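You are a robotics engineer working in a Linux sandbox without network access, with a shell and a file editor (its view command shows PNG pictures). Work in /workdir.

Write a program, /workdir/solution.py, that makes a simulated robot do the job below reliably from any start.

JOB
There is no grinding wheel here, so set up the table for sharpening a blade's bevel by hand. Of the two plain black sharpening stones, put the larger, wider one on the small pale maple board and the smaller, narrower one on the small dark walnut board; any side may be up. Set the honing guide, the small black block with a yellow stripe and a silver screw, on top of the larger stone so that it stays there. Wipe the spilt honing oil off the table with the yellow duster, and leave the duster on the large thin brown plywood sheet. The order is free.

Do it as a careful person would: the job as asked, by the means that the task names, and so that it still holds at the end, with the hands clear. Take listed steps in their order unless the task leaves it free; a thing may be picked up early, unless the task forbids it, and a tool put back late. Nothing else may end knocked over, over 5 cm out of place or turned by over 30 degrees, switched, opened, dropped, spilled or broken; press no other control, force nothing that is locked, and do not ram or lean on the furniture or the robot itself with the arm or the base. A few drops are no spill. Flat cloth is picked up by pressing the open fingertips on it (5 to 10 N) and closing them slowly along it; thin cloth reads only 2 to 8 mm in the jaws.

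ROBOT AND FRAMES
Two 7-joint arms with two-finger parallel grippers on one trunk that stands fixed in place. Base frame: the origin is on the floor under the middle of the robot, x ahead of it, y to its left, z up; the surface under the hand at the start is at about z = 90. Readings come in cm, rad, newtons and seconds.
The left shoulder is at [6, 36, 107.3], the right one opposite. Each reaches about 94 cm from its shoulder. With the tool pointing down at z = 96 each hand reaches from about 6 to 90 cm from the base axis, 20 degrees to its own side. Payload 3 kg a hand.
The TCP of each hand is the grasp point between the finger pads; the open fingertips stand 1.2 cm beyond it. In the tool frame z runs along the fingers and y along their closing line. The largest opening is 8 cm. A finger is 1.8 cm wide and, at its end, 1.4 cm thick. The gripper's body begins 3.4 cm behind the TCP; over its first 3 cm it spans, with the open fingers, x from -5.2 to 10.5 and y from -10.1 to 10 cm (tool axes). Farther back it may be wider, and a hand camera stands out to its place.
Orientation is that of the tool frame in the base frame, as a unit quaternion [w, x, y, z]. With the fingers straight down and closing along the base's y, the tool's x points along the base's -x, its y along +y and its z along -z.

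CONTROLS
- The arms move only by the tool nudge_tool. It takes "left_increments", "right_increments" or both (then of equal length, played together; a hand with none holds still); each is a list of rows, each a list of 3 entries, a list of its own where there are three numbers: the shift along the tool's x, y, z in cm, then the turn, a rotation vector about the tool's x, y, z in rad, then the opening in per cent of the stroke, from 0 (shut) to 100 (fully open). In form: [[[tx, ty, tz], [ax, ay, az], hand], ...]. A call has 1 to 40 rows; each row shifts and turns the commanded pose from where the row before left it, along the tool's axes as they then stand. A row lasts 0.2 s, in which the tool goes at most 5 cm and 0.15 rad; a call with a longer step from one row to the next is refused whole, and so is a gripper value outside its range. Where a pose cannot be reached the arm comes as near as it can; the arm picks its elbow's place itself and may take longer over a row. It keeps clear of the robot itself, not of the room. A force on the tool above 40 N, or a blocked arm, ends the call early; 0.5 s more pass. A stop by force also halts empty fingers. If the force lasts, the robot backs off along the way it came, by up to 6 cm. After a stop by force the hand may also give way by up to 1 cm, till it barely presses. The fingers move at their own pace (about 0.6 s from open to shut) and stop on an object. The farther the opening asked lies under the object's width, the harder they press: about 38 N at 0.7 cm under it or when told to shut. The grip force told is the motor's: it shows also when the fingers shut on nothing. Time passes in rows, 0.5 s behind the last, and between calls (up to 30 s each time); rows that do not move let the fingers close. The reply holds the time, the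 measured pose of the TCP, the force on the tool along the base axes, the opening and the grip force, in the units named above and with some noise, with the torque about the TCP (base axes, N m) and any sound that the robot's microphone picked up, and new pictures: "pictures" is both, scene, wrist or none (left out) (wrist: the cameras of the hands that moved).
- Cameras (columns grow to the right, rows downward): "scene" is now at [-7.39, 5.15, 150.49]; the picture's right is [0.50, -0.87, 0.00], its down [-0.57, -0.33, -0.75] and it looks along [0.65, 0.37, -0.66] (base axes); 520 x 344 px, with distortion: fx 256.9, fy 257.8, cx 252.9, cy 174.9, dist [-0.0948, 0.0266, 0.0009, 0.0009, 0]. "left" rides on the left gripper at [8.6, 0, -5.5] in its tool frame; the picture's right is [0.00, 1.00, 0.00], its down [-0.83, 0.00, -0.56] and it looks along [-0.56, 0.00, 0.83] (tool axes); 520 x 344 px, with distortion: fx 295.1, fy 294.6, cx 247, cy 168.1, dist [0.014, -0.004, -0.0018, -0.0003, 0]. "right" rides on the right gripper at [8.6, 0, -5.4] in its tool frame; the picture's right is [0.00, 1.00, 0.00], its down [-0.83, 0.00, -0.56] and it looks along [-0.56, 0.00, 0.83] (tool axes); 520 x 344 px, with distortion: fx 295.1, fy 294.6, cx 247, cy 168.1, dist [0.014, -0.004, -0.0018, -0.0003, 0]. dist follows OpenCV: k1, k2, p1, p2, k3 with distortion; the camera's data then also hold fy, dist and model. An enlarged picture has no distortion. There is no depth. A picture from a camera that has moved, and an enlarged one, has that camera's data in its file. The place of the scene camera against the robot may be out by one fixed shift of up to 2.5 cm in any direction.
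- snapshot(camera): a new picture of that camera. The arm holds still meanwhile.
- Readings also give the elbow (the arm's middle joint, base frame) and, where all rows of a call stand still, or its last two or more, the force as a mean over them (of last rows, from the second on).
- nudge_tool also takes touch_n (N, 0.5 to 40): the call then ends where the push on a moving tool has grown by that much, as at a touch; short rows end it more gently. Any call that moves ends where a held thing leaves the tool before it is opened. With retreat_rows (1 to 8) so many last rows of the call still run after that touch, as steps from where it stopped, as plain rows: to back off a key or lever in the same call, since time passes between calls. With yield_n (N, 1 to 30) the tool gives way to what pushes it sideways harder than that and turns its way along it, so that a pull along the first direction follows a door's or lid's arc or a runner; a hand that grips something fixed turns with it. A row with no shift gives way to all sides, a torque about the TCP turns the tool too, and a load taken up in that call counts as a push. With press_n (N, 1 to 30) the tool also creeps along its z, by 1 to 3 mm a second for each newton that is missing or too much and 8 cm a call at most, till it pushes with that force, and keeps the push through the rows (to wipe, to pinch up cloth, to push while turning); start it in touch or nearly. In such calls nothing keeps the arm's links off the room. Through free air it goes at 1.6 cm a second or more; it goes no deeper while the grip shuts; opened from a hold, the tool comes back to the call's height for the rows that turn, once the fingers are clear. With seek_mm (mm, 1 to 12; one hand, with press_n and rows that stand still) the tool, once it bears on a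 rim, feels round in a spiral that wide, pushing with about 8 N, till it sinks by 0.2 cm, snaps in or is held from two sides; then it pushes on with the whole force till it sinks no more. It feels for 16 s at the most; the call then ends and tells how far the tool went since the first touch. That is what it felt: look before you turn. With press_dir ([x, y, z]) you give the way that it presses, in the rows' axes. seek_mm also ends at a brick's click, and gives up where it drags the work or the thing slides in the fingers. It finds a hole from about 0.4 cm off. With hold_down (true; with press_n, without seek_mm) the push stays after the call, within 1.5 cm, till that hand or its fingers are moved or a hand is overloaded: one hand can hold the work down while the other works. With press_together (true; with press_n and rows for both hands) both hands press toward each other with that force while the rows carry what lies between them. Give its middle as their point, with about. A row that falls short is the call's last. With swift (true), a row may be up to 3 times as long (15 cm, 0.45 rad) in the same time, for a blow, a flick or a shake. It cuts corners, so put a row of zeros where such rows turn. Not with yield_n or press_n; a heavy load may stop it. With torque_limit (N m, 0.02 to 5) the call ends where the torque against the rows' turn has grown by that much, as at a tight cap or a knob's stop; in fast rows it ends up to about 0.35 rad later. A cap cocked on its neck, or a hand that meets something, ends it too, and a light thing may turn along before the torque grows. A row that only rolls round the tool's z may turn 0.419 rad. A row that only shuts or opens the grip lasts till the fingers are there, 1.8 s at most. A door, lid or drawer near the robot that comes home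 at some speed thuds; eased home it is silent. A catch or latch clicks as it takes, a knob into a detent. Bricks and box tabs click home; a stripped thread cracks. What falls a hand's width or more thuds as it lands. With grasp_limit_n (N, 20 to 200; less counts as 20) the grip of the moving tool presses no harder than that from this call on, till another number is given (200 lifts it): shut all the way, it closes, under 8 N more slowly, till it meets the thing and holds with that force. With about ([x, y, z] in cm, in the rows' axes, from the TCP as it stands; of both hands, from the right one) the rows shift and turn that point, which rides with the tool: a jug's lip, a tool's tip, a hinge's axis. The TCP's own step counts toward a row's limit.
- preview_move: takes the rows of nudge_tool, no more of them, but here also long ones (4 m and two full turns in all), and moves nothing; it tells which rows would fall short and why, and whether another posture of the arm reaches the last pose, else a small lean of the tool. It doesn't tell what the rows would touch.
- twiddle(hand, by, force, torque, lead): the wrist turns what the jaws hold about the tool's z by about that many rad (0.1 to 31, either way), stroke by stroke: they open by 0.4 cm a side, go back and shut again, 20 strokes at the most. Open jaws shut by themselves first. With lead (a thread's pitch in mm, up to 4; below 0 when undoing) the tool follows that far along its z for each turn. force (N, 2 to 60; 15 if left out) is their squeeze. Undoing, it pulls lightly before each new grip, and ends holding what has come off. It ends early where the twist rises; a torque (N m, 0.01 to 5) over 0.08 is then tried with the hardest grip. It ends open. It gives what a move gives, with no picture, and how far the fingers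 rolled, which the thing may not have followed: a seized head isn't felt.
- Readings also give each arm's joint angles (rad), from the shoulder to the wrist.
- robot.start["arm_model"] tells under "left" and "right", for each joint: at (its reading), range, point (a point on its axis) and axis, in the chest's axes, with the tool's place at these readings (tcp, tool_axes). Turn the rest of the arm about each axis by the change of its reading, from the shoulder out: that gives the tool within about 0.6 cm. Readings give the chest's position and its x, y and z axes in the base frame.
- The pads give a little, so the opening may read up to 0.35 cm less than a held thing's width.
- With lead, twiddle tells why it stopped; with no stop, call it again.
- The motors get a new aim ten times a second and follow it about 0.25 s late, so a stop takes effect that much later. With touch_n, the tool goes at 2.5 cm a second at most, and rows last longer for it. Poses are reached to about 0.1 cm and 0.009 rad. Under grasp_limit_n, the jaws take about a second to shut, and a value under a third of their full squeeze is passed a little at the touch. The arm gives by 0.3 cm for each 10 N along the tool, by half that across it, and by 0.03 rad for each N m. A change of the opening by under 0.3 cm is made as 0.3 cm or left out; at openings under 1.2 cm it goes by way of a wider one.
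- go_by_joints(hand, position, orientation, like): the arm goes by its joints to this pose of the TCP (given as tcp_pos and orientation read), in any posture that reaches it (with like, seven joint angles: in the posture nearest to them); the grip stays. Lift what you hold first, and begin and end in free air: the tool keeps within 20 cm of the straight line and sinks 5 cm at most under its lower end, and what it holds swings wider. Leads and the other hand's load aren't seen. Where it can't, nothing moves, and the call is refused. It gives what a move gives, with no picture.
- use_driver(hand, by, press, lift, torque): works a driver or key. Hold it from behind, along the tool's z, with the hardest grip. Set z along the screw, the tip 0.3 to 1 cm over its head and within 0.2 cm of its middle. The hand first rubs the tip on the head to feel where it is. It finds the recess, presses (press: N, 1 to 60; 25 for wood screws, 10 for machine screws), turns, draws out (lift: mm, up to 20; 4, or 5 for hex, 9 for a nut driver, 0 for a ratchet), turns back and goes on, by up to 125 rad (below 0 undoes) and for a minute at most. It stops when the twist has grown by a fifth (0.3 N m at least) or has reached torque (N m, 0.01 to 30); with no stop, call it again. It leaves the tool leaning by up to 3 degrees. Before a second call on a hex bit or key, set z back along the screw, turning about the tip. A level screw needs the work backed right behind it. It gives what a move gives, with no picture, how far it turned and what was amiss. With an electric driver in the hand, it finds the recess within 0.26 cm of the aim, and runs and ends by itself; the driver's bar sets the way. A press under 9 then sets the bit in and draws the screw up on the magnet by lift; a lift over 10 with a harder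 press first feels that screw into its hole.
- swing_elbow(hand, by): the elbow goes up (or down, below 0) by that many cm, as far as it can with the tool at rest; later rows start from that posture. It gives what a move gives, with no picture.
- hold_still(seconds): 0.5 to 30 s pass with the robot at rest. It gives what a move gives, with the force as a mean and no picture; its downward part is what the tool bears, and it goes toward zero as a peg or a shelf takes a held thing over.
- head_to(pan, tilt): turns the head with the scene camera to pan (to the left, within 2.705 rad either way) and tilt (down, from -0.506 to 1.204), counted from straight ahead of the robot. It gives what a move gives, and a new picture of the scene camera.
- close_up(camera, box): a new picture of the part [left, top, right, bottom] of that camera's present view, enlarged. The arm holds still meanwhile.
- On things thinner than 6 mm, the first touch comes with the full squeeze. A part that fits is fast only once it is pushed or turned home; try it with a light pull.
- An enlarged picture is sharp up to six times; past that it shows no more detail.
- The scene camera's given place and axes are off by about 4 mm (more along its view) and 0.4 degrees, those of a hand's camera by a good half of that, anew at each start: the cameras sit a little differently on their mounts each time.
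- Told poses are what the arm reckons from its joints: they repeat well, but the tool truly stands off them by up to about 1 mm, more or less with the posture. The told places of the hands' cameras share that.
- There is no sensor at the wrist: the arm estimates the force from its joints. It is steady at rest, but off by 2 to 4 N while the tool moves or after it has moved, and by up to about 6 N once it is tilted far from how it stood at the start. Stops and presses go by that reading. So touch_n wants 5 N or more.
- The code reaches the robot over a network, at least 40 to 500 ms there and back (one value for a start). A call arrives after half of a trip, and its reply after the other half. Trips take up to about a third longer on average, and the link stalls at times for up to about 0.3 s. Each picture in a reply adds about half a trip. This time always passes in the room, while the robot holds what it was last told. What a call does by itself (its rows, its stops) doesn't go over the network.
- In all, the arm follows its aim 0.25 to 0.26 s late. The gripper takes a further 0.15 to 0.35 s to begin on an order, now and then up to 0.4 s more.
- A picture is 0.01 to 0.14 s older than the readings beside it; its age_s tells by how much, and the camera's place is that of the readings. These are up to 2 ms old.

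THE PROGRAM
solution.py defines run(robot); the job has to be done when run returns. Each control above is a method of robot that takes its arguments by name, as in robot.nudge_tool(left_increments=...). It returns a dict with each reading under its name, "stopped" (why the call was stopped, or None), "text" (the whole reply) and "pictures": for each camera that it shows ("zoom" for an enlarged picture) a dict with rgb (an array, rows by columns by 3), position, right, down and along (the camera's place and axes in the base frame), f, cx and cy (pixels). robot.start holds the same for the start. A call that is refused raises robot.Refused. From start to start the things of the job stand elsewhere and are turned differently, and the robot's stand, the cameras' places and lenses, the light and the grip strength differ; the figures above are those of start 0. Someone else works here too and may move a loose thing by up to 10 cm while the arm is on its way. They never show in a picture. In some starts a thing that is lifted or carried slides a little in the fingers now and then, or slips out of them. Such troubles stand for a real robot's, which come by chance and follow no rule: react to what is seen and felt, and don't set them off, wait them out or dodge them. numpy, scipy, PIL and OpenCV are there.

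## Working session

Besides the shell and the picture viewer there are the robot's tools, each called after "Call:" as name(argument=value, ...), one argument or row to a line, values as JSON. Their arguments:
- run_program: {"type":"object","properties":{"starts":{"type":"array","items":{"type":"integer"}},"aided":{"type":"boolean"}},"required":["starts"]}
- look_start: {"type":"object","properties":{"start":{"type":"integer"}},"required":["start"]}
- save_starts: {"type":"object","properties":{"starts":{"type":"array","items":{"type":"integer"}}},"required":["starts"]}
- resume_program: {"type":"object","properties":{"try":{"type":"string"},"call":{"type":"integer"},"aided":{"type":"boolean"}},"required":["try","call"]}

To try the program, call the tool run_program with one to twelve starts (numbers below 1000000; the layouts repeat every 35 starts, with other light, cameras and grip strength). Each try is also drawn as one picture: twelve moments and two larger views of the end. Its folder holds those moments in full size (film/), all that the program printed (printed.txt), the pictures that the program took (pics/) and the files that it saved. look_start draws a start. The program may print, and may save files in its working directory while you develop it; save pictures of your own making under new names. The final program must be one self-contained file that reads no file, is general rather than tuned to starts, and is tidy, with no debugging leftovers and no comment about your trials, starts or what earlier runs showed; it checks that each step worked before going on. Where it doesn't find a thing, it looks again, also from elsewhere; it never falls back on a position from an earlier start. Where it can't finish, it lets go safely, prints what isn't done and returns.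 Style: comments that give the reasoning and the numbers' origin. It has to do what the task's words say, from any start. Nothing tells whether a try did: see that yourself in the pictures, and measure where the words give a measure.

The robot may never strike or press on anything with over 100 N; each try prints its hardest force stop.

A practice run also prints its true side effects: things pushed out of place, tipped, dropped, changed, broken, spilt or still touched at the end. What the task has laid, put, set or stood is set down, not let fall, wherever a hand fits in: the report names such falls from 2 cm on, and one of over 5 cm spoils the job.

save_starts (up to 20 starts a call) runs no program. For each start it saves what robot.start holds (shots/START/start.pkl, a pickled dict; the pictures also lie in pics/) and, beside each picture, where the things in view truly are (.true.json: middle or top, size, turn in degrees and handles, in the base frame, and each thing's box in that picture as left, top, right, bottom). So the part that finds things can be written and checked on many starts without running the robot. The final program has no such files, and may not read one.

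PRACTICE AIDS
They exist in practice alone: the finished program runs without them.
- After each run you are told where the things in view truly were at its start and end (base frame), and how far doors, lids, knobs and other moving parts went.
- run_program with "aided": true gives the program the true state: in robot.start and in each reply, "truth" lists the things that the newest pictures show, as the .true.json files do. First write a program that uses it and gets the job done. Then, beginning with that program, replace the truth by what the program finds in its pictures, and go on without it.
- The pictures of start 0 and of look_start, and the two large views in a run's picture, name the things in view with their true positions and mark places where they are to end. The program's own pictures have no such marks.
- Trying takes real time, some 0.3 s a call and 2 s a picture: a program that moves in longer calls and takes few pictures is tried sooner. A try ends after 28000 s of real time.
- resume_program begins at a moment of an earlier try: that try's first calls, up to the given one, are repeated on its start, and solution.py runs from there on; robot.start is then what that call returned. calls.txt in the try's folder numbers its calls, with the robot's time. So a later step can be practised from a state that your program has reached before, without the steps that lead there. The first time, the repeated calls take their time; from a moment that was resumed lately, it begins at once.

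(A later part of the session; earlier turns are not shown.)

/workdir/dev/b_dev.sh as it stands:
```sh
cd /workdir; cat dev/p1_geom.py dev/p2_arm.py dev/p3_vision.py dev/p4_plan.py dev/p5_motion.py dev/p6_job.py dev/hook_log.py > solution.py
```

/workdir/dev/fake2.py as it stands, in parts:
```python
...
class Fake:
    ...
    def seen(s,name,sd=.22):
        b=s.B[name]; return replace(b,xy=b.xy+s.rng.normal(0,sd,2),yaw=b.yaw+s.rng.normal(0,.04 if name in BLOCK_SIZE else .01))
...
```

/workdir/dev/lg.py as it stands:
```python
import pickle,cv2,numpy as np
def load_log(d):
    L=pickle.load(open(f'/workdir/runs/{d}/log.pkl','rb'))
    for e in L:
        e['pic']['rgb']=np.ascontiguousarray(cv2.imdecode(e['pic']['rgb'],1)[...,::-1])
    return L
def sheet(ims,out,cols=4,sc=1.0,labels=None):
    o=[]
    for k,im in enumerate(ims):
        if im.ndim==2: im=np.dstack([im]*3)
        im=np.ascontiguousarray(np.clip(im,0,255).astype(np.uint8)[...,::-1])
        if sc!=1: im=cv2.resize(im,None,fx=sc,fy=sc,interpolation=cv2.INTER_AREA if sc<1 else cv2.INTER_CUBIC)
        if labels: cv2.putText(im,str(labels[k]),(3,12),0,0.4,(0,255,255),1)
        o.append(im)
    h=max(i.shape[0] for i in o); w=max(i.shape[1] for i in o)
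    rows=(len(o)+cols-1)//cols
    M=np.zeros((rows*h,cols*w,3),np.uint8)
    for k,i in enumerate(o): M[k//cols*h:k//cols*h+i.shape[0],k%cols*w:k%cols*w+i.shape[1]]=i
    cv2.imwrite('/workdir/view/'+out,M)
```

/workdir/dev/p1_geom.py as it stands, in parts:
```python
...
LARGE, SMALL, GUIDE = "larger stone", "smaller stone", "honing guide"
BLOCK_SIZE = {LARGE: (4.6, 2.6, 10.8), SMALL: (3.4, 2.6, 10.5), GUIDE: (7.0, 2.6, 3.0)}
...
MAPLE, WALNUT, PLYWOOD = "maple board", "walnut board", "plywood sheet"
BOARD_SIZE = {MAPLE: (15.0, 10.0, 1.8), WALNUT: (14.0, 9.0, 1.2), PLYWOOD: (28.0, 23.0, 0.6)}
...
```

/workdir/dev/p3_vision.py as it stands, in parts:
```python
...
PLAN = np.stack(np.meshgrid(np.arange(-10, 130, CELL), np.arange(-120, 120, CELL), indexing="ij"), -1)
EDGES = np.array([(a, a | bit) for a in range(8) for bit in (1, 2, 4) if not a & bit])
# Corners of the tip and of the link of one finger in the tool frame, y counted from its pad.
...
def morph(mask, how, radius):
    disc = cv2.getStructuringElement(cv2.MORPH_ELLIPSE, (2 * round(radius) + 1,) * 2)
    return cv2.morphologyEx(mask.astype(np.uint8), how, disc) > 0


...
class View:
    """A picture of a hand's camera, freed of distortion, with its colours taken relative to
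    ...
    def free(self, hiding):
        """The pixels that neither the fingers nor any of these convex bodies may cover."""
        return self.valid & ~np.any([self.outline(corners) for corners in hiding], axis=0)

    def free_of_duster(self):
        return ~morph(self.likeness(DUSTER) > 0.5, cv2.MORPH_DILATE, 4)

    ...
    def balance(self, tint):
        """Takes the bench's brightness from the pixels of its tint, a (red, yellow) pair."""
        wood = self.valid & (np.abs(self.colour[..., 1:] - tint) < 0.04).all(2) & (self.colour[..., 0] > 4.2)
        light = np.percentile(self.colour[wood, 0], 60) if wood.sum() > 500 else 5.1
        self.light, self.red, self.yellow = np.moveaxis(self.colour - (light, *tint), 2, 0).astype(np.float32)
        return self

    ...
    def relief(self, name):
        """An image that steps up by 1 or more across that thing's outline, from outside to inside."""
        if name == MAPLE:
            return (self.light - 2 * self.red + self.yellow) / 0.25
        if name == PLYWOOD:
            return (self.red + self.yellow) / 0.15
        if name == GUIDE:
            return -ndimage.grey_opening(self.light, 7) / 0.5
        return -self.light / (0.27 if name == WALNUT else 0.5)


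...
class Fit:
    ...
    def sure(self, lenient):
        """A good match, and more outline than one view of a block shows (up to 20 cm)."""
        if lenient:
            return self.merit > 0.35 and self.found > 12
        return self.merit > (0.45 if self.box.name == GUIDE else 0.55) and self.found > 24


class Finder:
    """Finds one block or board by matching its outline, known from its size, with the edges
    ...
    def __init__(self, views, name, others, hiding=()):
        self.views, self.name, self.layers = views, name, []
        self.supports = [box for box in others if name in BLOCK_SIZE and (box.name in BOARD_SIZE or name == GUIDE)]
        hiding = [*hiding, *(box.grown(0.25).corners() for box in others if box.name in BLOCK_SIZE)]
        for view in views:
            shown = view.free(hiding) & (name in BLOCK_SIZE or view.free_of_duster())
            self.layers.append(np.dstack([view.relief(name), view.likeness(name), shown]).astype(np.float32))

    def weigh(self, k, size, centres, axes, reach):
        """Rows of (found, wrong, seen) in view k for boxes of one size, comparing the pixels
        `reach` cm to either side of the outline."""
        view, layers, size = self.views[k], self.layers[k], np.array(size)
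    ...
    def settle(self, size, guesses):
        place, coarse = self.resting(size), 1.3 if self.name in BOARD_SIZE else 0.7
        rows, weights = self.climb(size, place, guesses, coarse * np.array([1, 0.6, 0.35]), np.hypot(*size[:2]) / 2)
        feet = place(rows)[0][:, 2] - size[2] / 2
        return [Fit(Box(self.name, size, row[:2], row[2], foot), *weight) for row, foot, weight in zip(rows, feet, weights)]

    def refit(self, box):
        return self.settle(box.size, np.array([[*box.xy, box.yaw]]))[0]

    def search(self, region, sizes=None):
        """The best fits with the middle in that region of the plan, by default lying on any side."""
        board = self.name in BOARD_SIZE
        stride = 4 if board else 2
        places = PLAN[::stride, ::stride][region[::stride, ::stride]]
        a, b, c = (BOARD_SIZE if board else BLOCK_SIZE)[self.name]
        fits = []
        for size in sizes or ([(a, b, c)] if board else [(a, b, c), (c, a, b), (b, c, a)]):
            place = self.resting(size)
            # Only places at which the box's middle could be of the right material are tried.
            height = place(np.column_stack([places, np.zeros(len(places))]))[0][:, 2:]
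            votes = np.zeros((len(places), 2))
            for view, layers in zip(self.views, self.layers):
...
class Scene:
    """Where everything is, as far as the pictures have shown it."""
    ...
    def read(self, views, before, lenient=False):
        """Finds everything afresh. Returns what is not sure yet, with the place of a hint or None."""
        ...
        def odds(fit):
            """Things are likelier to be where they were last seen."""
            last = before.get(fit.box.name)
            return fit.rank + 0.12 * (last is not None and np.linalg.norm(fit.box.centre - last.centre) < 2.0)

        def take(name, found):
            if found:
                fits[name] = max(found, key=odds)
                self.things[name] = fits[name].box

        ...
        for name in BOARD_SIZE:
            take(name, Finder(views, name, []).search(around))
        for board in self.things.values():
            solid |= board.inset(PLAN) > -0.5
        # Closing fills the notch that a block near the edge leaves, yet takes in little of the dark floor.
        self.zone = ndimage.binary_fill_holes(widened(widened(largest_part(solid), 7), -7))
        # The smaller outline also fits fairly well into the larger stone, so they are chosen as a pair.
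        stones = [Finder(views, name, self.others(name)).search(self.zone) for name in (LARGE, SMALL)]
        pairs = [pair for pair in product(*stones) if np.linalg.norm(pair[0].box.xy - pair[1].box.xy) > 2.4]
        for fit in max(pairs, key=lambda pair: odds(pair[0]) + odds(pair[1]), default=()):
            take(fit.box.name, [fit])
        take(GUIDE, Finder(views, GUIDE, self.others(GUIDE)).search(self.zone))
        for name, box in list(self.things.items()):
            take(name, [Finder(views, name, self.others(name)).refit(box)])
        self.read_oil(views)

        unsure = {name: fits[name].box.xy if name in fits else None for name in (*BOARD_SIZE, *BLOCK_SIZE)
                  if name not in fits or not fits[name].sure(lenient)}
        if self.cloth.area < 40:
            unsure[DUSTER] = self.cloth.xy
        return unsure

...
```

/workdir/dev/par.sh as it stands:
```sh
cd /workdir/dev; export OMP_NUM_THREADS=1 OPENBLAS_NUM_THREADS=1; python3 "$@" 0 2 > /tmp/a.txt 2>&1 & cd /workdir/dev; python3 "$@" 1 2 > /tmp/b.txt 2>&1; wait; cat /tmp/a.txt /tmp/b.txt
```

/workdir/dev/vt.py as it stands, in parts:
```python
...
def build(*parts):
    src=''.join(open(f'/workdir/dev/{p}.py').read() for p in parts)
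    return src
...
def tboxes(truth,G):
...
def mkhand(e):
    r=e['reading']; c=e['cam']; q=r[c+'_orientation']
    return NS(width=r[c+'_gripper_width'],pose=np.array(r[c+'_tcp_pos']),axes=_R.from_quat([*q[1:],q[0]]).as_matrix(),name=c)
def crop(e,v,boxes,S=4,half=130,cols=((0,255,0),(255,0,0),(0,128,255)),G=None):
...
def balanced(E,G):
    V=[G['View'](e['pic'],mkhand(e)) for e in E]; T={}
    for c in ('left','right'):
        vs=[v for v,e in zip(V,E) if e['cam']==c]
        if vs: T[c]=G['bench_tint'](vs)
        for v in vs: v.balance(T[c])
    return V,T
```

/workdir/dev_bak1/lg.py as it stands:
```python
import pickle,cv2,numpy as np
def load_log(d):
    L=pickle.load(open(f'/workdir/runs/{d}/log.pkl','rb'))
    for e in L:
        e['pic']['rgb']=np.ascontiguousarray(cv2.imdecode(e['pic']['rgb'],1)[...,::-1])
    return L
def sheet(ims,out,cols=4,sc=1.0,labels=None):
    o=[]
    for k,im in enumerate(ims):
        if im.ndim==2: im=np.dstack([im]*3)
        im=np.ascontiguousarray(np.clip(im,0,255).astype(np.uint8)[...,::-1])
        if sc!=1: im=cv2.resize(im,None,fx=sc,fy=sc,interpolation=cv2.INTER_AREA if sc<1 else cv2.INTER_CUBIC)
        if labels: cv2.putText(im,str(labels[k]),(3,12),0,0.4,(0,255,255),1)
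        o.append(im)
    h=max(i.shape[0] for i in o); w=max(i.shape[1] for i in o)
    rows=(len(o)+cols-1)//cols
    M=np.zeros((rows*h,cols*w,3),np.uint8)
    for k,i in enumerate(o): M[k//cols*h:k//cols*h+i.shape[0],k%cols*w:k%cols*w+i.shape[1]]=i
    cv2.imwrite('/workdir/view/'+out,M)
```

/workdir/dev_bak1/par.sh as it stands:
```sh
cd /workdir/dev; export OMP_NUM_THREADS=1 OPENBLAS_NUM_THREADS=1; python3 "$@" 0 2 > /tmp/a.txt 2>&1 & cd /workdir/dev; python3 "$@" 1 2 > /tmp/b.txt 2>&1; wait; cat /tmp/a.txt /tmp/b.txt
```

View /workdir/view/s12b.png

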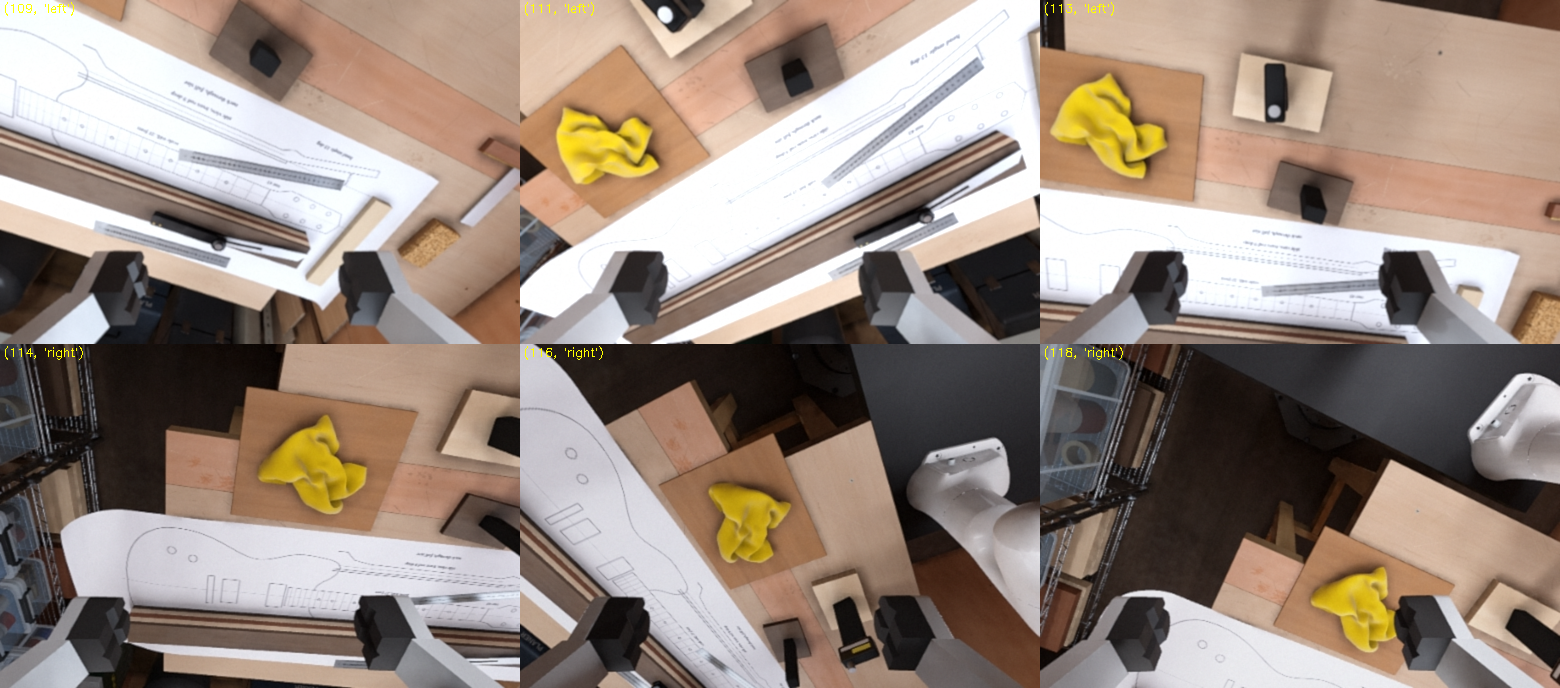

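```bash
cd /workdir/dev && python3 - <<'E'
p=open('p3_vision.py').read()
p=p.replace('''            shown = view.free(hiding) & (name in BLOCK_SIZE or view.free_of_duster())
''','''            shown = view.free(hiding) & (name in BLOCK_SIZE or view.free_of_duster())
            if name in (MAPLE, PLYWOOD):
                # Black is a block in front of the board, or the floor, against which any corner
                # of the bench would pass for a board.
                shown &= ~morph(view.light < -1.1, cv2.MORPH_DILATE, 1)
''')
open('p3_vision.py','w').write(p)
E
cat > t_v6.py <<'E'
"""all surveys of all runs, no prior: margin between the true place and the best rival"""
from vt import *
exec(build('p1_geom','p2_arm','p3_vision'))
sets=sorted(os.path.basename(d) for pat in sys.argv[1].split(',') for d in glob.glob('/workdir/runs/'+pat) if os.path.exists(d+'/log.pkl'))[int(sys.argv[-2])::int(sys.argv[-1])]
_rf=Finder.refit; M={}; _se=Finder.search; C={}
def rf(s,b):
    f=_rf(s,b); M[b.name]=f; return f
def se(s,*a):
    r=_se(s,*a); C[s.name]=r; return r
Finder.refit=rf; Finder.search=se
for d in sets:
    L=load_log(d); V0,T=balanced(L[1:9],globals()); S=Scene(); B=tboxes(L[0]['truth'],globals()); grp=[]; seen=set(); outs=[]
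    for i,e in enumerate(L):
        B.update(tboxes(e['truth'],globals()))
        if 'look_around' not in e['tag'] and i>2 and not d.startswith(('005','006')): continue
        if i<3: continue
        grp.append(e)
        if len(grp)<6: continue
        key=tuple(np.round(np.concatenate([b.xy for b in B.values()])/2)); g,grp=grp,[]
        if key in seen: continue
        seen.add(key)
        if i<9: g=g+L[1:3]
        V=[View(e['pic'],mkhand(e)).balance(T[e['cam']]) for e in g]
        un=S.read(V,{}); out=''
        for n in B:
            g=S.things.get(n); er=np.linalg.norm(g.centre-B[n].centre) if g else 99
            ok=[f.rank for f in C[n] if np.linalg.norm(f.box.centre-B[n].centre)<1.5]
            riv=[f for f in C[n] if np.linalg.norm(f.box.xy-B[n].xy)>3 and not(n in(LARGE,SMALL) and np.linalg.norm(f.box.xy-B[LARGE if n==SMALL else SMALL].xy)<3)]
            m=max(ok,default=0)-(riv[0].rank if riv else 0)
            if er>.9 or n in un or m<.15: out+=' |%s '%n[:2]+('%.2f/%.0f e%.1f m%.2f'%(M[n].merit,M[n].found,er,m)+(' r%s'%riv[0].box.xy.round().astype(int) if riv and m<.15 else '')+' UN'*(n in un) if g else 'MISS')
        outs.append(f'#{i}'+out if out else '.')
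    print(d[:3],d[9:],*outs,flush=True)
E
time sh par.sh t_v6.py '007_*,010_*' | cut -c1-400
```

```text
007 11 #8 |ho 0.59/50 e0.5 m0.12 r[128  23] . .
007 16 . . .
007 19 #8 |la 0.54/64 e0.3 m0.03 r[130   2] UN
007 3 . #37 |ho 0.59/23 e0.4 m0.29 UN
007 5 . . #37 |la 0.90/55 e0.3 m0.10 r[92  6]
007 7 . .
010 1 . . . .
010 11 #8 |la 0.75/73 e0.2 m0.15 r[130  26] |ho 0.57/50 e0.4 m0.08 r[128  23] . .
010 13 . . . #46 |wa 0.93/117 e0.4 m0.08 r[116  12]
010 15 . #37 |ho 0.69/23 e0.2 m0.15 UN
010 19 #8 |la 0.54/63 e0.3 m0.04 r[130   2] UN #27 |la 0.51/64 e0.4 m0.20 UN #47 |la 0.52/66 e0.4 m0.06 r[89 -6] UN .
010 6 . #25 |pl 0.67/157 e5.6 m-0.64 r[ 45 -20] .
007 12 . .
007 17 . . .
007 2 . #46 |ho 0.67/16 e0.3 m0.14 r[ 34 -16] UN
007 4 . .
007 54 #8 |la 0.52/63 e0.2 m0.04 r[130   1] UN . . #115 |la 0.90/66 e0.1 m0.10 r[82 -8]
007 8 . .
010 10 . . #37 |ho 0.56/20 e0.2 m0.22 UN
010 12 . . #37 |ho 0.75/23 e0.2 m0.24 UN
010 14 . . #41 |la 0.83/32 e16.4 m0.34 |sm 0.92/73 e15.6 m0.27
010 16 . .
010 4 . . . . .
010 9 . .
real	5m10.189s
user	9m37.243s
sys	0m16.753s
```

```bash
cd /workdir/dev && grep "## read" ../runs/010_start6/trace.txt | cut -c1-330; grep "## read" ../runs/010_start14/trace.txt | tail -2 | cut -c1-400; cat > t_e2.py <<'E'
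from vt import *
exec(build('p1_geom','p2_arm','p3_vision'))
d,i=sys.argv[1],int(sys.argv[2])
L=load_log(d); V0,T=balanced(L[1:9],globals()); S=Scene(); B={}
for e in L[:i+1]: B.update(tboxes(e['truth'],globals()))
g=L[i-5:i+1]; V=[View(e['pic'],mkhand(e)).balance(T[e['cam']]) for e in g]
S.read(V,{}); ims=[]
for n in sys.argv[3:]:
    n=globals()[n]
    for e,v in zip(g,V):
        ims.append(crop(e,v,[B[n],S.things[n]],S=1 if n in BOARD_SIZE else 2.2,half=125))
    F=Finder(V,n,[b for b in B.values() if b.name!=n] if n in BLOCK_SIZE else [])
    f=F.refit(B[n]); print(n,'true refit %.2f %.0f %.0f %.0f'%(f.rank,f.found,f.wrong,f.seen),f.box.xy.round(1),B[n].xy)
sheet(ims,'c.png',6)
E
python3 t_e2.py 010_start6 25 PLYWOOD; cp ../view/c.png ../view/c1.png; python3 t_e2.py 010_start14 41 LARGE SMALL; python3 -c "
import cv2,numpy as np
cv2.imwrite('/workdir/view/c2.png',np.vstack([cv2.imread('/workdir/view/c1.png'),cv2.imread('/workdir/view/c.png')]))"
```

```text
## read 8 ma(72.1 -4.4 90.0 y-44 h1.8)[e0.0 -0.2 z0.0 a1 t0] wa(87.0 8.7 90.0 y55 h1.2)[e-0.3 0.4 z0.0 a1 t0] pl(49.1 -16.5 90.0 y-50 h0.6)[e-0.0 -0.3 z0.0 a1 t0] la(66.9 9.2 90.0 y-5 h10.8)[e-0.1 -0.1 z0.0 a-9 t0] sm(79.9 18.5 90.0 y-68 h10.5)[e-0.2 -0.2 z0.0 a-1 t0] ho(52.8 7.9 90.0 y39 h3.0)[e-0.1 -0.0 z0.0 a1 t0] cloth 476 [
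## read 6 ma(72.0 -4.3 90.0 y-46 h1.8)[e-0.1 -0.1 z0.0 a-1 t0] wa(86.9 8.5 90.0 y55 h1.2)[e-0.4 0.2 z0.0 a1 t0] pl(49.0 -16.5 90.0 y-51 h0.6)[e-0.1 -0.3 z0.0 a0 t0] la(71.9 -4.2 91.8 y-38 h10.8)[e-0.2 -0.3 z0.0 a-8 t0] sm(63.0 7.4 90.0 y86 h10.5)[e0.0 0.0 z0.0 a4 t0] ho(52.8 7.8 90.0 y39 h3.0)[e-0.1 -0.1 z0.0 a1 t0] cloth 145 [ 
## read 6 ma(72.1 -4.4 90.0 y-45 h1.8)[e-0.0 -0.2 z0.0 a-0 t0] wa(86.8 8.3 90.0 y53 h1.2)[e-0.5 -0.0 z0.0 a-1 t0] pl(49.1 -16.5 90.0 y-51 h0.6)[e-0.0 -0.3 z0.0 a0 t0] la(72.1 -4.1 91.8 y-39 h10.8)[e-0.0 -0.2 z0.0 a-9 t0] sm(87.3 8.5 91.2 y64 h10.5)[e-0.2 0.0 z0.0 a-6 t0] ho(72.1 -4.2 102.6 y-29 h3.0)[e-0.1 -0.1 z0.0 a4 t0] cloth
## read 6 ma(77.7 0.0 90.0 y66 h1.8)[e0.1 0.1 z0.0 a1 t0] wa(88.6 11.1 90.0 y-50 h1.2)[e-0.3 0.8 z0.0 a-1 t0] pl(54.0 -18.8 90.0 y48 h0.6)[e0.1 0.2 z0.0 a-0 t0] la(52.0 1.5 90.0 y-84 h10.8)[e0.2 -0.1 z0.0 a4 t0] sm(64.2 1.3 90.0 y67 h10.5)[e0.3 0.0 z0.0 a-2 t0] ho(53.7 10.6 90.0 y-51 h3.0)[e0.1 0.3 z0.0 a-1 t0] cloth 134 [ 53.66157518 -20.05393795] oil 0.0 unsure []
## read 6 ma(77.8 0.0 90.0 y65 h1.8)[e0.2 0.1 z0.0 a0 t0] wa(88.8 11.1 90.0 y-50 h1.2)[e-0.1 0.8 z0.0 a-1 t0] pl(54.0 -18.9 90.0 y48 h0.6)[e0.1 0.1 z0.0 a-0 t0] la(78.0 -0.6 91.8 y-26 h10.8)[e0.5 0.1 z0.0 a-1 t0] sm(88.9 10.5 91.2 y-21 h10.5)[e0.1 0.0 z0.0 a-2 t0] ho(77.5 -1.3 102.6 y-26 h3.0)[e0.2 0.0 z0.0 a-1 t0] cloth 135 [ 53.65850178 -20.0351962 ] oil 0.0 unsure []
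plywood sheet true refit 0.93 314 0 318 [ 49.1 -16.4] [ 49.1 -16.2]
larger stone true refit 0.81 80 0 80 [78.  -0.7] [77.5 -0.7]
smaller stone true refit 0.63 31 0 31 [88.8 10.6] [88.8 10.5]
```

View /workdir/view/c2.png

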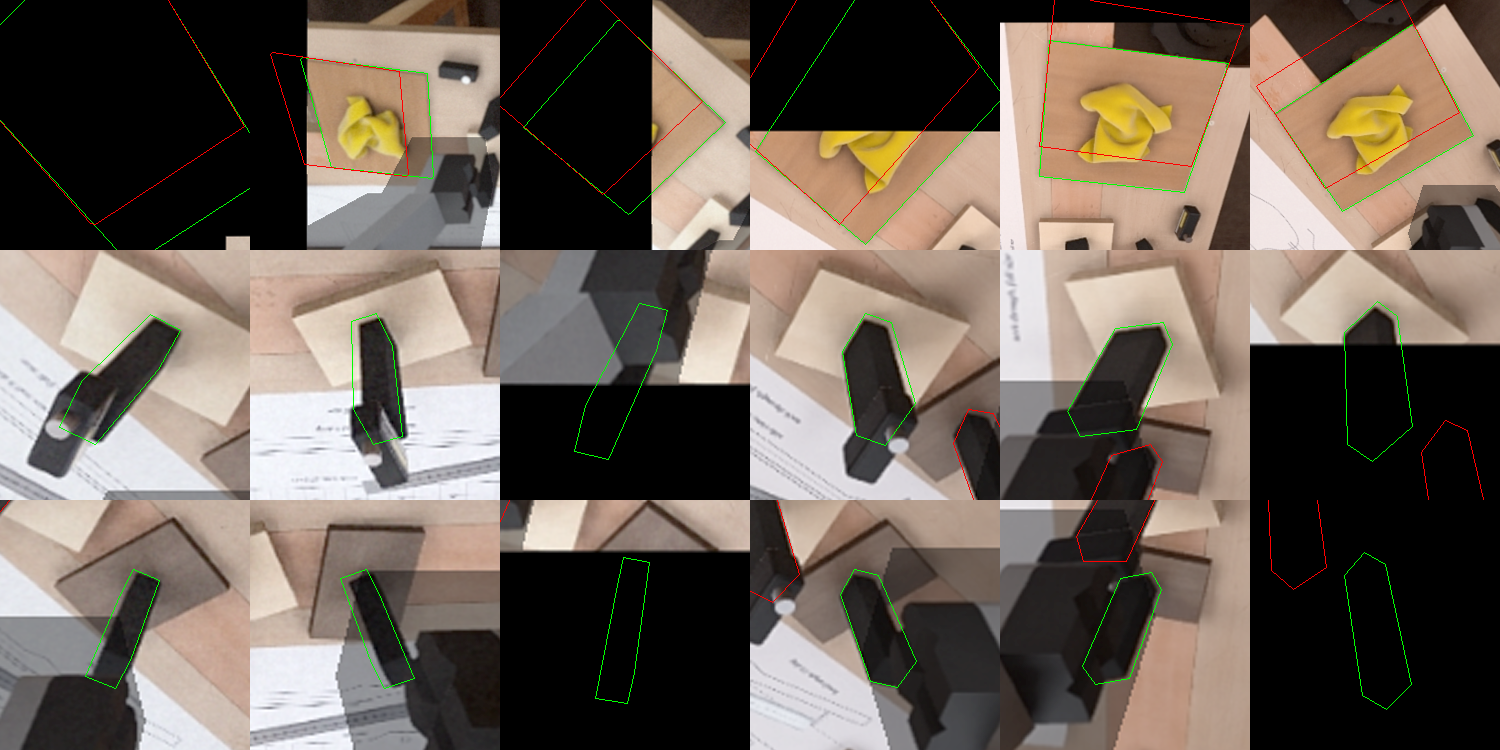

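```bash
cd /workdir
cd dev && python3 - <<'E'
p=open('p3_vision.py').read()
p=p.replace('''            if name in (MAPLE, PLYWOOD):
                # Black is a block in front of the board, or the floor, against which any corner
                # of the bench would pass for a board.
                shown &= ~morph(view.light < -1.1, cv2.MORPH_DILATE, 1)
''','')
p=p.replace('''            return (self.light - 2 * self.red + self.yellow) / 0.25
''','''            # No step up from black: against the floor, a corner of the bench would pass for maple.
            return (self.light - 2 * self.red + self.yellow) / 0.25 + 20 * morph(self.light < -1.1, cv2.MORPH_DILATE, 1)
''')
open('p3_vision.py','w').write(p)
E
cat > t_v7.py <<'E'
"""swap margins in surveys and near looks"""
from vt import *
exec(build('p1_geom','p2_arm','p3_vision'))
sets=sorted(os.path.basename(d) for pat in sys.argv[1].split(',') for d in glob.glob('/workdir/runs/'+pat) if os.path.exists(d+'/log.pkl'))[int(sys.argv[-2])::int(sys.argv[-1])]
def both(V,B,n):
    F=Finder(V,n,[b for b in B.values() if b.name!=n]); b=B[n]; r=[]
    for m in (n,LARGE if n==SMALL else SMALL):
        fits=F.settle(BLOCK_SIZE[m],np.array([[*b.xy,b.yaw+a] for a in np.arange(6)*np.pi/6])); r.append(max(fits,key=lambda f:f.rank))
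    return r
for d in sets:
    L=load_log(d); V0,T=balanced(L[1:9],globals()); B=tboxes(L[0]['truth'],globals()); grp=[]; seen=set(); outs=[]; near_=[]
    for i,e in enumerate(L):
        B.update(tboxes(e['truth'],globals()))
        if e['tag'].startswith('look_at<pick_up'):
            p=np.array(e['reading'][e['cam']+'_tcp_pos']); n=min(BLOCK_SIZE,key=lambda n:np.linalg.norm(B[n].xy-p[:2]))
            if n!=GUIDE and p[2]>104 and len(near_)<6:
                a,b=both([View(e['pic'],mkhand(e)).balance(T[e['cam']])],B,n); near_.append('%s%+.2f'%(n[0],a.merit-b.merit))
        if 'look_around' not in e['tag'] and i>2 and not d.startswith(('005','006')): continue
        if i<3: continue
        grp.append(e)
        if len(grp)<6: continue
        key=tuple(np.round(np.concatenate([b.xy for b in B.values()])/2)); g,grp=grp,[]
        if key in seen: continue
        seen.add(key)
        if i<9: g=g+L[1:3]
        V=[View(e['pic'],mkhand(e)).balance(T[e['cam']]) for e in g]
        r=[both(V,B,n) for n in (LARGE,SMALL)]
        outs.append('%+.2f%+.2f'%tuple(a.rank-b.rank for a,b in r))
    print(d[:3],d[9:],*outs,'|',*near_,flush=True)
E
time sh par.sh t_v7.py '006_*,010_*' | cut -c1-200
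```

```text
006 35 +0.10+0.40 |
006 39 +0.18+0.45 |
006 44 +0.14+0.55 |
006 47 +0.17+0.27 |
006 51 +0.17+0.48 |
006 53 +0.11+0.46 |
010 1 +0.12+0.48 +0.10+0.42 +0.03+0.21 +0.03+0.19 | l+0.26 l+0.29 l+0.31 l+0.28 l+0.30 l+0.37
010 11 +0.02+0.53 +0.01+0.16 +0.05+0.26 | s+0.38 s+0.34 l-0.05 l-0.07 l+0.38 l+0.23
010 13 +0.03+0.41 +0.12+0.57 +0.14+0.38 +0.04+0.42 | l-0.05 l-0.09 s+0.36 s+0.33
010 15 +0.18+0.43 +0.03+0.38 | s+0.43 s+0.28 l+0.19 l+0.18
010 19 -0.02+0.32 -0.04+0.38 -0.03+0.17 -0.00+0.16 | s+0.39 s+0.29 s+0.30 s+0.21 s+0.39 s+0.38
010 6 +0.05+0.29 +0.09+0.40 +0.04+0.42 | l+0.22 l+0.21 s+0.49 s+0.63 s+0.41 s+0.39
006 36 +0.09+0.47 |
006 42 +0.29+0.58 |
006 45 +0.13+0.30 |
006 48 +0.17+0.55 |
006 52 +0.25+0.48 |
006 54 -0.04+0.36 |
010 10 +0.35+0.32 +0.24+0.41 +0.05+0.36 | s-0.00 s+0.12 l+0.23 l+0.22
010 12 +0.25+0.24 +0.20+0.30 +0.04+0.29 | s+0.50 s+0.54 l+0.25 l+0.24 l+0.00 l+0.00
010 14 +0.17+0.56 +0.15+0.61 +0.01+0.00 | s+0.53 s+0.41 s+0.00 s+0.15 l+0.25 l+0.27
010 16 +0.13+0.53 -0.00+0.28 | s+0.38 s+0.51 l+0.37 l+0.41
010 4 +0.23+0.55 +0.16+0.48 +0.13+0.49 +0.17+0.37 +0.03+0.33 | l+0.25 l+0.27 s+0.44 s+0.50 s+0.28 s+0.10
010 9 +0.11+0.53 +0.03+0.40 | s+0.42 s+0.47 l+0.37 l+0.38
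real	0m26.686s
user	0m50.146s
sys	0m0.924s
```

```bash
cd /workdir/dev && python3 - <<'E'
p=open('p3_vision.py').read()
p=p.replace('''EDGES = np.array(''','''WITHIN_REACH = np.linalg.norm(PLAN, axis=-1) < 108
EDGES = np.array(''')
p=p.replace("places = PLAN[::stride, ::stride][region[::stride, ::stride]]","places = PLAN[::stride, ::stride][(region & WITHIN_REACH)[::stride, ::stride]]")
old=p[p.index("        pairs = [pair for pair in product(*stones)"):p.index("        take(GUIDE, Finder")]
new='''        pairs = sorted(((odds(large) + odds(small), large, small) for large, small in product(*stones)
                        if np.linalg.norm(large.box.xy - small.box.xy) > 2.4), key=lambda pair: -pair[0])
        for fit in pairs[0][1:] if pairs else ():
            take(fit.box.name, [fit])
        # Seen from their narrow sides the two look alike.
        alike = any(score > pairs[0][0] - 0.12 and np.linalg.norm(large.box.xy - self.things[SMALL].xy) < 2.4
                    for score, large, _ in pairs)
'''
p=p.replace(old,new)
p=p.replace('''                  if name not in fits or not fits[name].sure(lenient)}''','''                  if name not in fits or not fits[name].sure(lenient) or name in (LARGE, SMALL) and alike and not lenient}''')
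open('p3_vision.py','w').write(p)
E
cd ..; grep "## read" runs/010_start16/trace.txt | head -1 | cut -c1-420; grep -n "duster\|cloth\|wipe\|!!" runs/010_start19/trace.txt | grep -v "## read" | cut -c1-210 | head -60
```

```text
## read 8 ma(72.2 -25.5 90.0 y-46 h1.8)[e0.1 0.0 z0.0 a-1 t0] wa(82.3 -6.2 90.0 y-50 h1.2)[e-0.6 -0.0 z0.0 a-0 t0] pl(50.5 -40.6 90.0 y39 h0.6)[e-0.1 0.1 z0.0 a-1 t0] la(60.2 -4.0 90.0 y60 h10.8)[e0.0 -0.3 z0.0 a3 t0] sm(66.7 -15.5 90.0 y51 h10.5)[e-0.1 -0.2 z0.0 a-2 t0] ho(48.2 -15.9 90.0 y29 h3.0)[e-0.0 0.0 z0.0 a-1 t0] cloth 458 [92.78910615  5.4777933 ] oil 28.6 unsure []
47:55 t174 w419 l go_by travel<use_duster p[86.7, 11.69, 118.95] F[1.5, 0.8, 2.4] w8.0 el[30.29, 29.4, 128.11] q4 1.122 
48:56 t175 w420 l nudge jaws<use_duster p[86.69, 11.71, 118.97] F[1.6, 0.7, 2.4] w8.0 el[30.29, 29.4, 128.11] q4 1.124 
49:58 t178 w423 l nudge play<use_duster p[89.46, 10.89, 105.85] F[2.4, 1.1, 2.0] w8.0 el[33.51, 28.2, 123.1] q4 1.141 
50:60 t180 w425 l nudge play<pinch_up<use_duster p[89.52, 10.82, 94.88] F[2.8, 0.3, 0.2] w8.0 el[35.4, 27.99, 118.89] q4 1.183 
51:61 t183 w429 l nudge play<pinch_up<use_duster p[89.53, 10.79, 91.91] F[1.4, 1.3, 3.3] w8.0 el[36.0, 27.99, 117.29] q4 1.169 stopped in row 13 (left hand): the force on the tool changed by as much as was aske
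52:62 t193 w458 l nudge pinch_up<use_duster p[89.56, 10.77, 91.82] F[2.5, 2.2, 7.2] w0.62 el[36.09, 28.11, 117.2] q4 1.166 
53:63 t197 w472 l nudge play<lift_cloth<use_duster p[84.7, 12.25, 123.83] F[3.6, -0.2, 3.3] w0.62 el[28.6, 30.2, 130.2] q4 1.136 
54:64 t200 w482 l nudge play<lower_cloth<use_duster p[76.2, 9.84, 124.07] F[1.8, -1.1, 2.3] w0.62 el[31.7, 23.01, 122.6] q4 0.45 
55:65 t203 w491 l nudge play<lower_cloth<use_duster p[84.72, 12.23, 123.84] F[4.3, -1.1, 3.3] w0.59 el[28.8, 30.6, 130.01] q4 1.129 
56:!! use_duster the left hand fell short of where it was to go
107:124 t400 w866 l go_by travel<use_duster p[84.15, 12.77, 119.01] F[-0.1, 0.8, 0.9] w3.24 el[29.51, 28.5, 128.7] q4 1.079 
108:125 t402 w868 l nudge jaws<use_duster p[84.15, 12.79, 119.02] F[-0.4, 0.8, 1.1] w7.96 el[29.51, 28.5, 128.7] q4 1.08 
109:127 t404 w870 l nudge play<use_duster p[86.12, 12.33, 105.86] F[1.0, -0.2, 2.4] w7.96 el[31.71, 28.09, 125.79] q4 1.232 
110:129 t406 w872 l nudge play<pinch_up<use_duster p[86.0, 12.21, 94.71] F[2.4, -1.3, 0.3] w7.96 el[33.59, 27.1, 122.41] q4 1.307 
111:130 t409 w881 l nudge play<pinch_up<use_duster p[86.09, 12.22, 92.34] F[1.3, 0.1, 4.0] w7.96 el[34.19, 27.01, 121.21] q4 1.297 stopped in row 11 (left hand): the force on the tool changed by as much as was 
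112:131 t415 w917 l nudge pinch_up<use_duster p[86.01, 12.2, 92.24] F[2.5, -1.4, 7.1] w1.56 el[34.11, 27.0, 121.2] q4 1.307 
113:132 t419 w946 l nudge play<lift_cloth<use_duster p[84.21, 12.7, 118.84] F[1.1, 0.3, -0.4] w1.56 el[29.71, 28.79, 128.5] q4 1.072 
114:133 t421 w961 l nudge play<lower_cloth<use_duster p[71.07, 2.6, 119.2] F[1.3, 2.0, 2.0] w1.48 el[20.61, 29.8, 135.8] q4 1.618 
115:134 t424 w989 l nudge play<lower_cloth<use_duster p[71.03, 2.61, 95.36] F[1.8, 0.1, 1.8] w1.48 el[26.71, 26.91, 130.8] q4 1.866 
116:135 t427 w1007 l nudge play<lower_cloth<use_duster p[71.0, 2.6, 92.47] F[0.4, -0.1, 4.7] w1.48 el[27.78, 26.29, 129.6] q4 1.864 
117:136 t428 w1017 l nudge wipe<use_duster p[71.0, 2.6, 92.42] F[0.3, 0.2, 5.9] w1.48 el[27.78, 26.29, 129.6] q4 1.864 
118:137 t435 w1081 l nudge play<wipe<use_duster p[69.21, -2.13, 92.35] F[4.4, -0.4, 6.3] w1.48 el[27.5, 24.6, 129.11] q4 1.815 
119:138 t443 w1151 l nudge play<wipe<use_duster p[64.91, -0.4, 92.35] F[2.9, 1.9, 7.2] w1.48 el[25.3, 25.89, 131.59] q4 1.991 
120:139 t446 w1186 l nudge play<lift_cloth<use_duster p[64.84, -0.5, 119.07] F[1.8, -0.6, 1.5] w1.48 el[17.01, 30.31, 137.5] q4 1.775 
121:140 t448 w1200 l nudge play<lower_cloth<use_duster p[66.46, 4.84, 119.26] F[-1.5, 0.3, -0.4] w1.48 el[25.28, 28.4, 132.49] q4 1.169 
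122:141 t451 w1229 l nudge play<lower_cloth<use_duster p[70.99, 2.77, 95.57] F[0.3, -0.7, 0.1] w1.48 el[30.7, 26.4, 126.41] q4 1.361 
123:142 t454 w1249 l nudge play<lower_cloth<use_duster p[70.93, 2.6, 92.85] F[0.3, 1.1, 5.0] w1.48 el[31.31, 26.32, 125.5] q4 1.382 
124:143 t456 w1259 l nudge jaws<use_duster p[70.92, 2.6, 92.77] F[1.8, 1.8, 1.3] w4.99 el[31.31, 26.32, 125.5] q4 1.386 
125:144 t460 w1266 l nudge play<use_duster p[64.66, 5.92, 122.84] F[0.7, 1.2, -0.3] w4.99 el[23.89, 28.91, 133.69] q4 1.162 
138:165 t508 w1316 r go_by travel<use_duster p[67.66, 3.63, 118.98] F[-0.6, 0.8, 0.5] w5.26 el[24.58, -23.49, 131.11] q4 1.11 
139:166 t510 w1317 r nudge jaws<use_duster p[67.67, 3.61, 118.98] F[-0.5, 0.9, 0.7] w7.96 el[24.58, -23.49, 131.11] q4 1.112 
140:168 t512 w1319 r nudge play<use_duster p[71.05, 5.85, 105.67] F[-1.8, 0.7, -0.6] w7.96 el[27.6, -21.81, 127.22] q4 1.192 
141:170 t514 w1321 r nudge play<pinch_up<use_duster p[71.05, 5.8, 94.73] F[-1.3, 1.7, 0.1] w7.96 el[28.92, -20.81, 124.9] q4 1.333 
142:171 t517 w1329 r nudge play<pinch_up<use_duster p[71.11, 5.84, 92.54] F[-0.5, 2.3, 1.9] w7.96 el[29.3, -20.48, 124.11] q4 1.339 stopped in row 10 (right hand): the force on the tool changed by as much as wa
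143:172 t524 w1358 r nudge pinch_up<use_duster p[71.12, 5.8, 92.44] F[-0.2, -0.5, 6.5] w1.25 el[29.32, -20.59, 124.19] q4 1.349 
144:173 t527 w1380 r nudge play<lift_cloth<use_duster p[67.92, 3.64, 118.63] F[-0.4, 0.5, -1.9] w1.21 el[24.79, -23.71, 131.01] q4 1.115 
145:174 t532 w1408 r nudge play<lower_cloth<use_duster p[49.43, -43.44, 119.45] F[-0.7, 1.7, -1.5] w1.17 el[1.51, -39.69, 139.41] q4 2.147 
146:175 t536 w1433 r nudge play<lower_cloth<use_duster p[49.14, -43.83, 96.3] F[-0.4, 1.2, -0.5] w1.17 el[8.71, -38.81, 139.71] q4 2.56 
147:176 t539 w1451 r nudge play<lower_cloth<use_duster p[49.23, -43.67, 93.85] F[-1.4, 2.8, 1.6] w1.17 el[10.49, -38.3, 139.6] q4 2.581 stopped in row 8 (right hand): the force on the tool changed by as much as
148:177 t546 w1492 r nudge jaws<use_duster p[49.24, -43.67, 93.8] F[-1.1, 1.9, -0.9] w4.95 el[10.49, -38.3, 139.6] q4 2.583 
149:178 t550 w1499 r nudge play<use_duster p[49.11, -43.72, 122.99] F[0.0, 2.0, -0.8] w4.95 el[1.3, -39.79, 139.42] q4 2.065 
```

```bash
cd /workdir; grep -n "duster\|cloth\|wipe\|!!" runs/010_start13/trace.txt | grep -v "## read" | cut -c1-170 | head -24; grep "## read" runs/010_start13/trace.txt | cut -c1-130; grep "## read" runs/010_start19/trace.txt | cut -c1-130
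```

```text
27:34 t95 w310 l go_by travel<use_duster p[85.43, 8.31, 119.01] F[-1.0, 2.7, 0.6] w8.01 el[29.7, 28.2, 128.41] q4 1.138 
28:35 t96 w311 l nudge jaws<use_duster p[85.43, 8.32, 118.97] F[-1.1, 2.6, 0.8] w8.01 el[29.7, 28.21, 128.28] q4 1.138 
29:37 t98 w314 l nudge play<use_duster p[87.24, 7.55, 105.87] F[-2.7, 1.9, 1.6] w8.01 el[32.5, 27.5, 124.5] q4 1.229 
30:39 t100 w316 l nudge play<pinch_up<use_duster p[87.3, 7.58, 94.79] F[-0.5, 2.8, 2.0] w8.01 el[34.4, 26.59, 120.3] q4 1.269 
31:40 t104 w323 l nudge play<pinch_up<use_duster p[87.27, 7.64, 91.84] F[0.4, 1.6, 3.0] w8.01 el[34.99, 26.5, 118.78] q4 1.258 stopped in row 12 (left hand): the force on
32:41 t110 w343 l nudge pinch_up<use_duster p[87.3, 7.63, 91.77] F[-1.1, 1.5, 7.4] w0.73 el[35.08, 26.61, 118.69] q4 1.257 
33:42 t115 w360 l nudge play<lift_cloth<use_duster p[82.75, 9.15, 125.65] F[-1.1, 0.0, -0.8] w0.7 el[27.49, 29.29, 130.89] q4 1.14 
34:43 t117 w368 l nudge play<lower_cloth<use_duster p[67.44, 4.26, 126.15] F[0.1, 1.2, -0.3] w0.7 el[22.7, 28.1, 134.2] q4 1.166 
35:44 t121 w383 l nudge play<lower_cloth<use_duster p[71.07, 2.16, 95.29] F[0.1, 1.0, 0.6] w0.7 el[28.11, 25.89, 129.08] q4 1.604 
36:45 t123 w395 l nudge play<lower_cloth<use_duster p[71.06, 2.23, 93.01] F[0.2, 2.3, 4.0] w0.7 el[28.59, 25.4, 128.29] q4 1.613 stopped in row 8 (left hand): the force o
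37:46 t124 w401 l nudge wipe<use_duster p[71.04, 2.22, 92.95] F[0.7, 2.3, 5.2] w0.7 el[28.6, 25.3, 128.32] q4 1.609 
38:47 t131 w438 l nudge play<wipe<use_duster p[70.25, -2.08, 92.41] F[-1.0, 4.6, 6.9] w0.7 el[29.21, 23.99, 126.91] q4 1.534 
39:48 t137 w464 l nudge play<wipe<use_duster p[68.47, 7.65, 92.45] F[-1.0, -0.1, 6.5] w0.7 el[27.12, 29.01, 131.2] q4 1.838 
40:49 t142 w478 l nudge play<lift_cloth<use_duster p[68.53, 7.85, 125.91] F[-1.4, 1.8, 1.0] w0.7 el[22.71, 29.99, 134.7] q4 1.222 
41:50 t145 w491 l nudge play<lower_cloth<use_duster p[47.62, -33.38, 126.23] F[-1.3, -0.3, 1.4] w0.68 el[20.49, 18.59, 130.8] q4 1.14 
42:51 t149 w503 l nudge play<lower_cloth<use_duster p[51.27, -39.52, 96.71] F[-0.5, 0.0, 1.7] w0.68 el[25.39, 11.98, 117.91] q4 1.101 
43:52 t152 w512 l nudge play<lower_cloth<use_duster p[51.25, -39.34, 93.72] F[-1.7, -0.1, 5.0] w0.68 el[25.61, 11.61, 116.7] q4 1.105 
44:53 t154 w520 l nudge jaws<use_duster p[51.21, -39.32, 93.59] F[-1.4, 0.2, 1.6] w4.97 el[25.49, 11.6, 116.7] q4 1.103 
45:54 t158 w525 l nudge play<use_duster p[48.71, -34.88, 122.94] F[-1.8, 1.1, 0.1] w4.97 el[21.7, 17.39, 129.01] q4 1.108 
79:!! pick_up the right hand stopped in row 4 (right hand): the held thing left the tool; the commanded pose is now the measured one
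80:!! move_block the right hand stopped in row 4 (right hand): the held thing left the tool; the commanded pose is now the measured one
## read 8 ma(69.7 -24.2 90.0 y-17 h1.8)[e-0.1 -0.4 z0.0 a-0 t0] wa(80.0 -11.0 90.0 y-37 h1.2)[e-0.0 0.3 z0.0 a0 t0] pl(52.8 -42.0 
## read 6 ma(69.6 -23.9 90.0 y-16 h1.8)[e-0.2 -0.1 z0.0 a1 t0] wa(80.3 -13.5 90.0 y-30 h1.2)[e-0.1 0.2 z0.0 a0 t0] pl(52.9 -41.8 9
## read 6 ma(69.7 -24.1 90.0 y-20 h1.8)[e-0.1 -0.3 z0.0 a-3 t0] wa(80.4 -13.4 90.0 y-30 h1.2)[e-0.0 0.3 z0.0 a-0 t0] pl(52.9 -41.9
## read 6 ma(69.6 -24.0 90.0 y-19 h1.8)[e-0.2 -0.2 z0.0 a-2 t0] wa(80.4 -13.3 90.0 y-29 h1.2)[e0.0 0.4 z0.0 a1 t0] pl(52.8 -41.9 9
## read 8 ma(72.1 -25.1 90.0 y-45 h1.8)[e-0.0 0.4 z0.0 a0 t0] wa(83.1 -5.4 90.0 y-54 h1.2)[e-0.7 0.2 z0.0 a-0 t0] pl(49.1 -43.6 90
## read 10 ma(72.1 -25.1 90.0 y-45 h1.8)[e-0.0 0.4 z0.0 a0 t0] wa(83.1 -5.4 90.0 y-54 h1.2)[e-0.7 0.2 z0.0 a-0 t0] pl(49.1 -43.6 9
## read 6 ma(72.0 -25.1 90.0 y-45 h1.8)[e-0.1 0.4 z0.0 a0 t0] wa(83.5 -5.0 90.0 y-55 h1.2)[e-0.3 0.6 z0.0 a-1 t0] pl(49.1 -43.6 90
## read 8 ma(72.0 -25.1 90.0 y-45 h1.8)[e-0.1 0.4 z0.0 a0 t0] wa(83.5 -5.1 90.0 y-55 h1.2)[e-0.3 0.5 z0.0 a-1 t0] pl(49.1 -43.5 90
## read 6 ma(72.0 -25.1 90.0 y-45 h1.8)[e-0.1 0.4 z0.0 a0 t0] wa(84.0 -6.7 90.0 y-44 h1.2)[e-0.3 0.3 z0.0 a-1 t0] pl(49.2 -43.5 90
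## read 8 ma(72.0 -25.0 90.0 y-45 h1.8)[e-0.1 0.5 z0.0 a-0 t0] wa(84.0 -6.7 90.0 y-44 h1.2)[e-0.3 0.3 z0.0 a-1 t0] pl(49.2 -43.6 9
## read 6 ma(72.0 -25.1 90.0 y-45 h1.8)[e-0.1 0.4 z0.0 a-0 t0] wa(84.0 -6.5 90.0 y-44 h1.2)[e-0.3 0.5 z0.0 a-1 t0] pl(49.1 -43.6 9
## read 8 ma(72.0 -25.1 90.0 y-45 h1.8)[e-0.1 0.4 z0.0 a0 t0] wa(84.0 -6.5 90.0 y-44 h1.2)[e-0.3 0.5 z0.0 a-1 t0] pl(49.1 -43.6 90
## read 6 ma(72.1 -25.1 90.0 y-45 h1.8)[e-0.0 0.4 z0.0 a0 t0] wa(84.1 -6.5 90.0 y-44 h1.2)[e-0.2 0.5 z0.0 a-1 t0] pl(49.2 -43.5 90
```

```bash
cd /workdir; ls runs/010_start13/film runs/010_start19/film | tr '\n' ' '; python3 - <<'E'
import cv2,glob,numpy as np
a=sorted(glob.glob('/workdir/runs/010_start13/film/*.png'))[3:6]+sorted(glob.glob('/workdir/runs/010_start19/film/*.png'))[6:9]
ims=[cv2.resize(cv2.imread(f),(520,390)) for f in a]; print(a, cv2.imread(a[0]).shape)
cv2.imwrite('/workdir/view/f.png',np.vstack([np.hstack(ims[:3]),np.hstack(ims[3:])]))
E
```

```text
runs/010_start13/film: 00_0s.png 01_48s.png 02_68s.png 03_81s.png 04_100s.png 05_123s.png 06_149s.png 07_179s.png 08_218s.png 09_246s.png 10_291s.png 11_328s.png  runs/010_start19/film: 00_0s.png 01_26s.png 02_70s.png 03_97s.png 04_147s.png 05_193s.png 06_228s.png 07_308s.png 08_377s.png 09_470s.png 10_562s.png 11_699s.png ['/workdir/runs/010_start13/film/03_81s.png', '/workdir/runs/010_start13/film/04_100s.png', '/workdir/runs/010_start13/film/05_123s.png', '/workdir/runs/010_start19/film/06_228s.png', '/workdir/runs/010_start19/film/07_308s.png', '/workdir/runs/010_start19/film/08_377s.png'] (400, 640, 3)
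```

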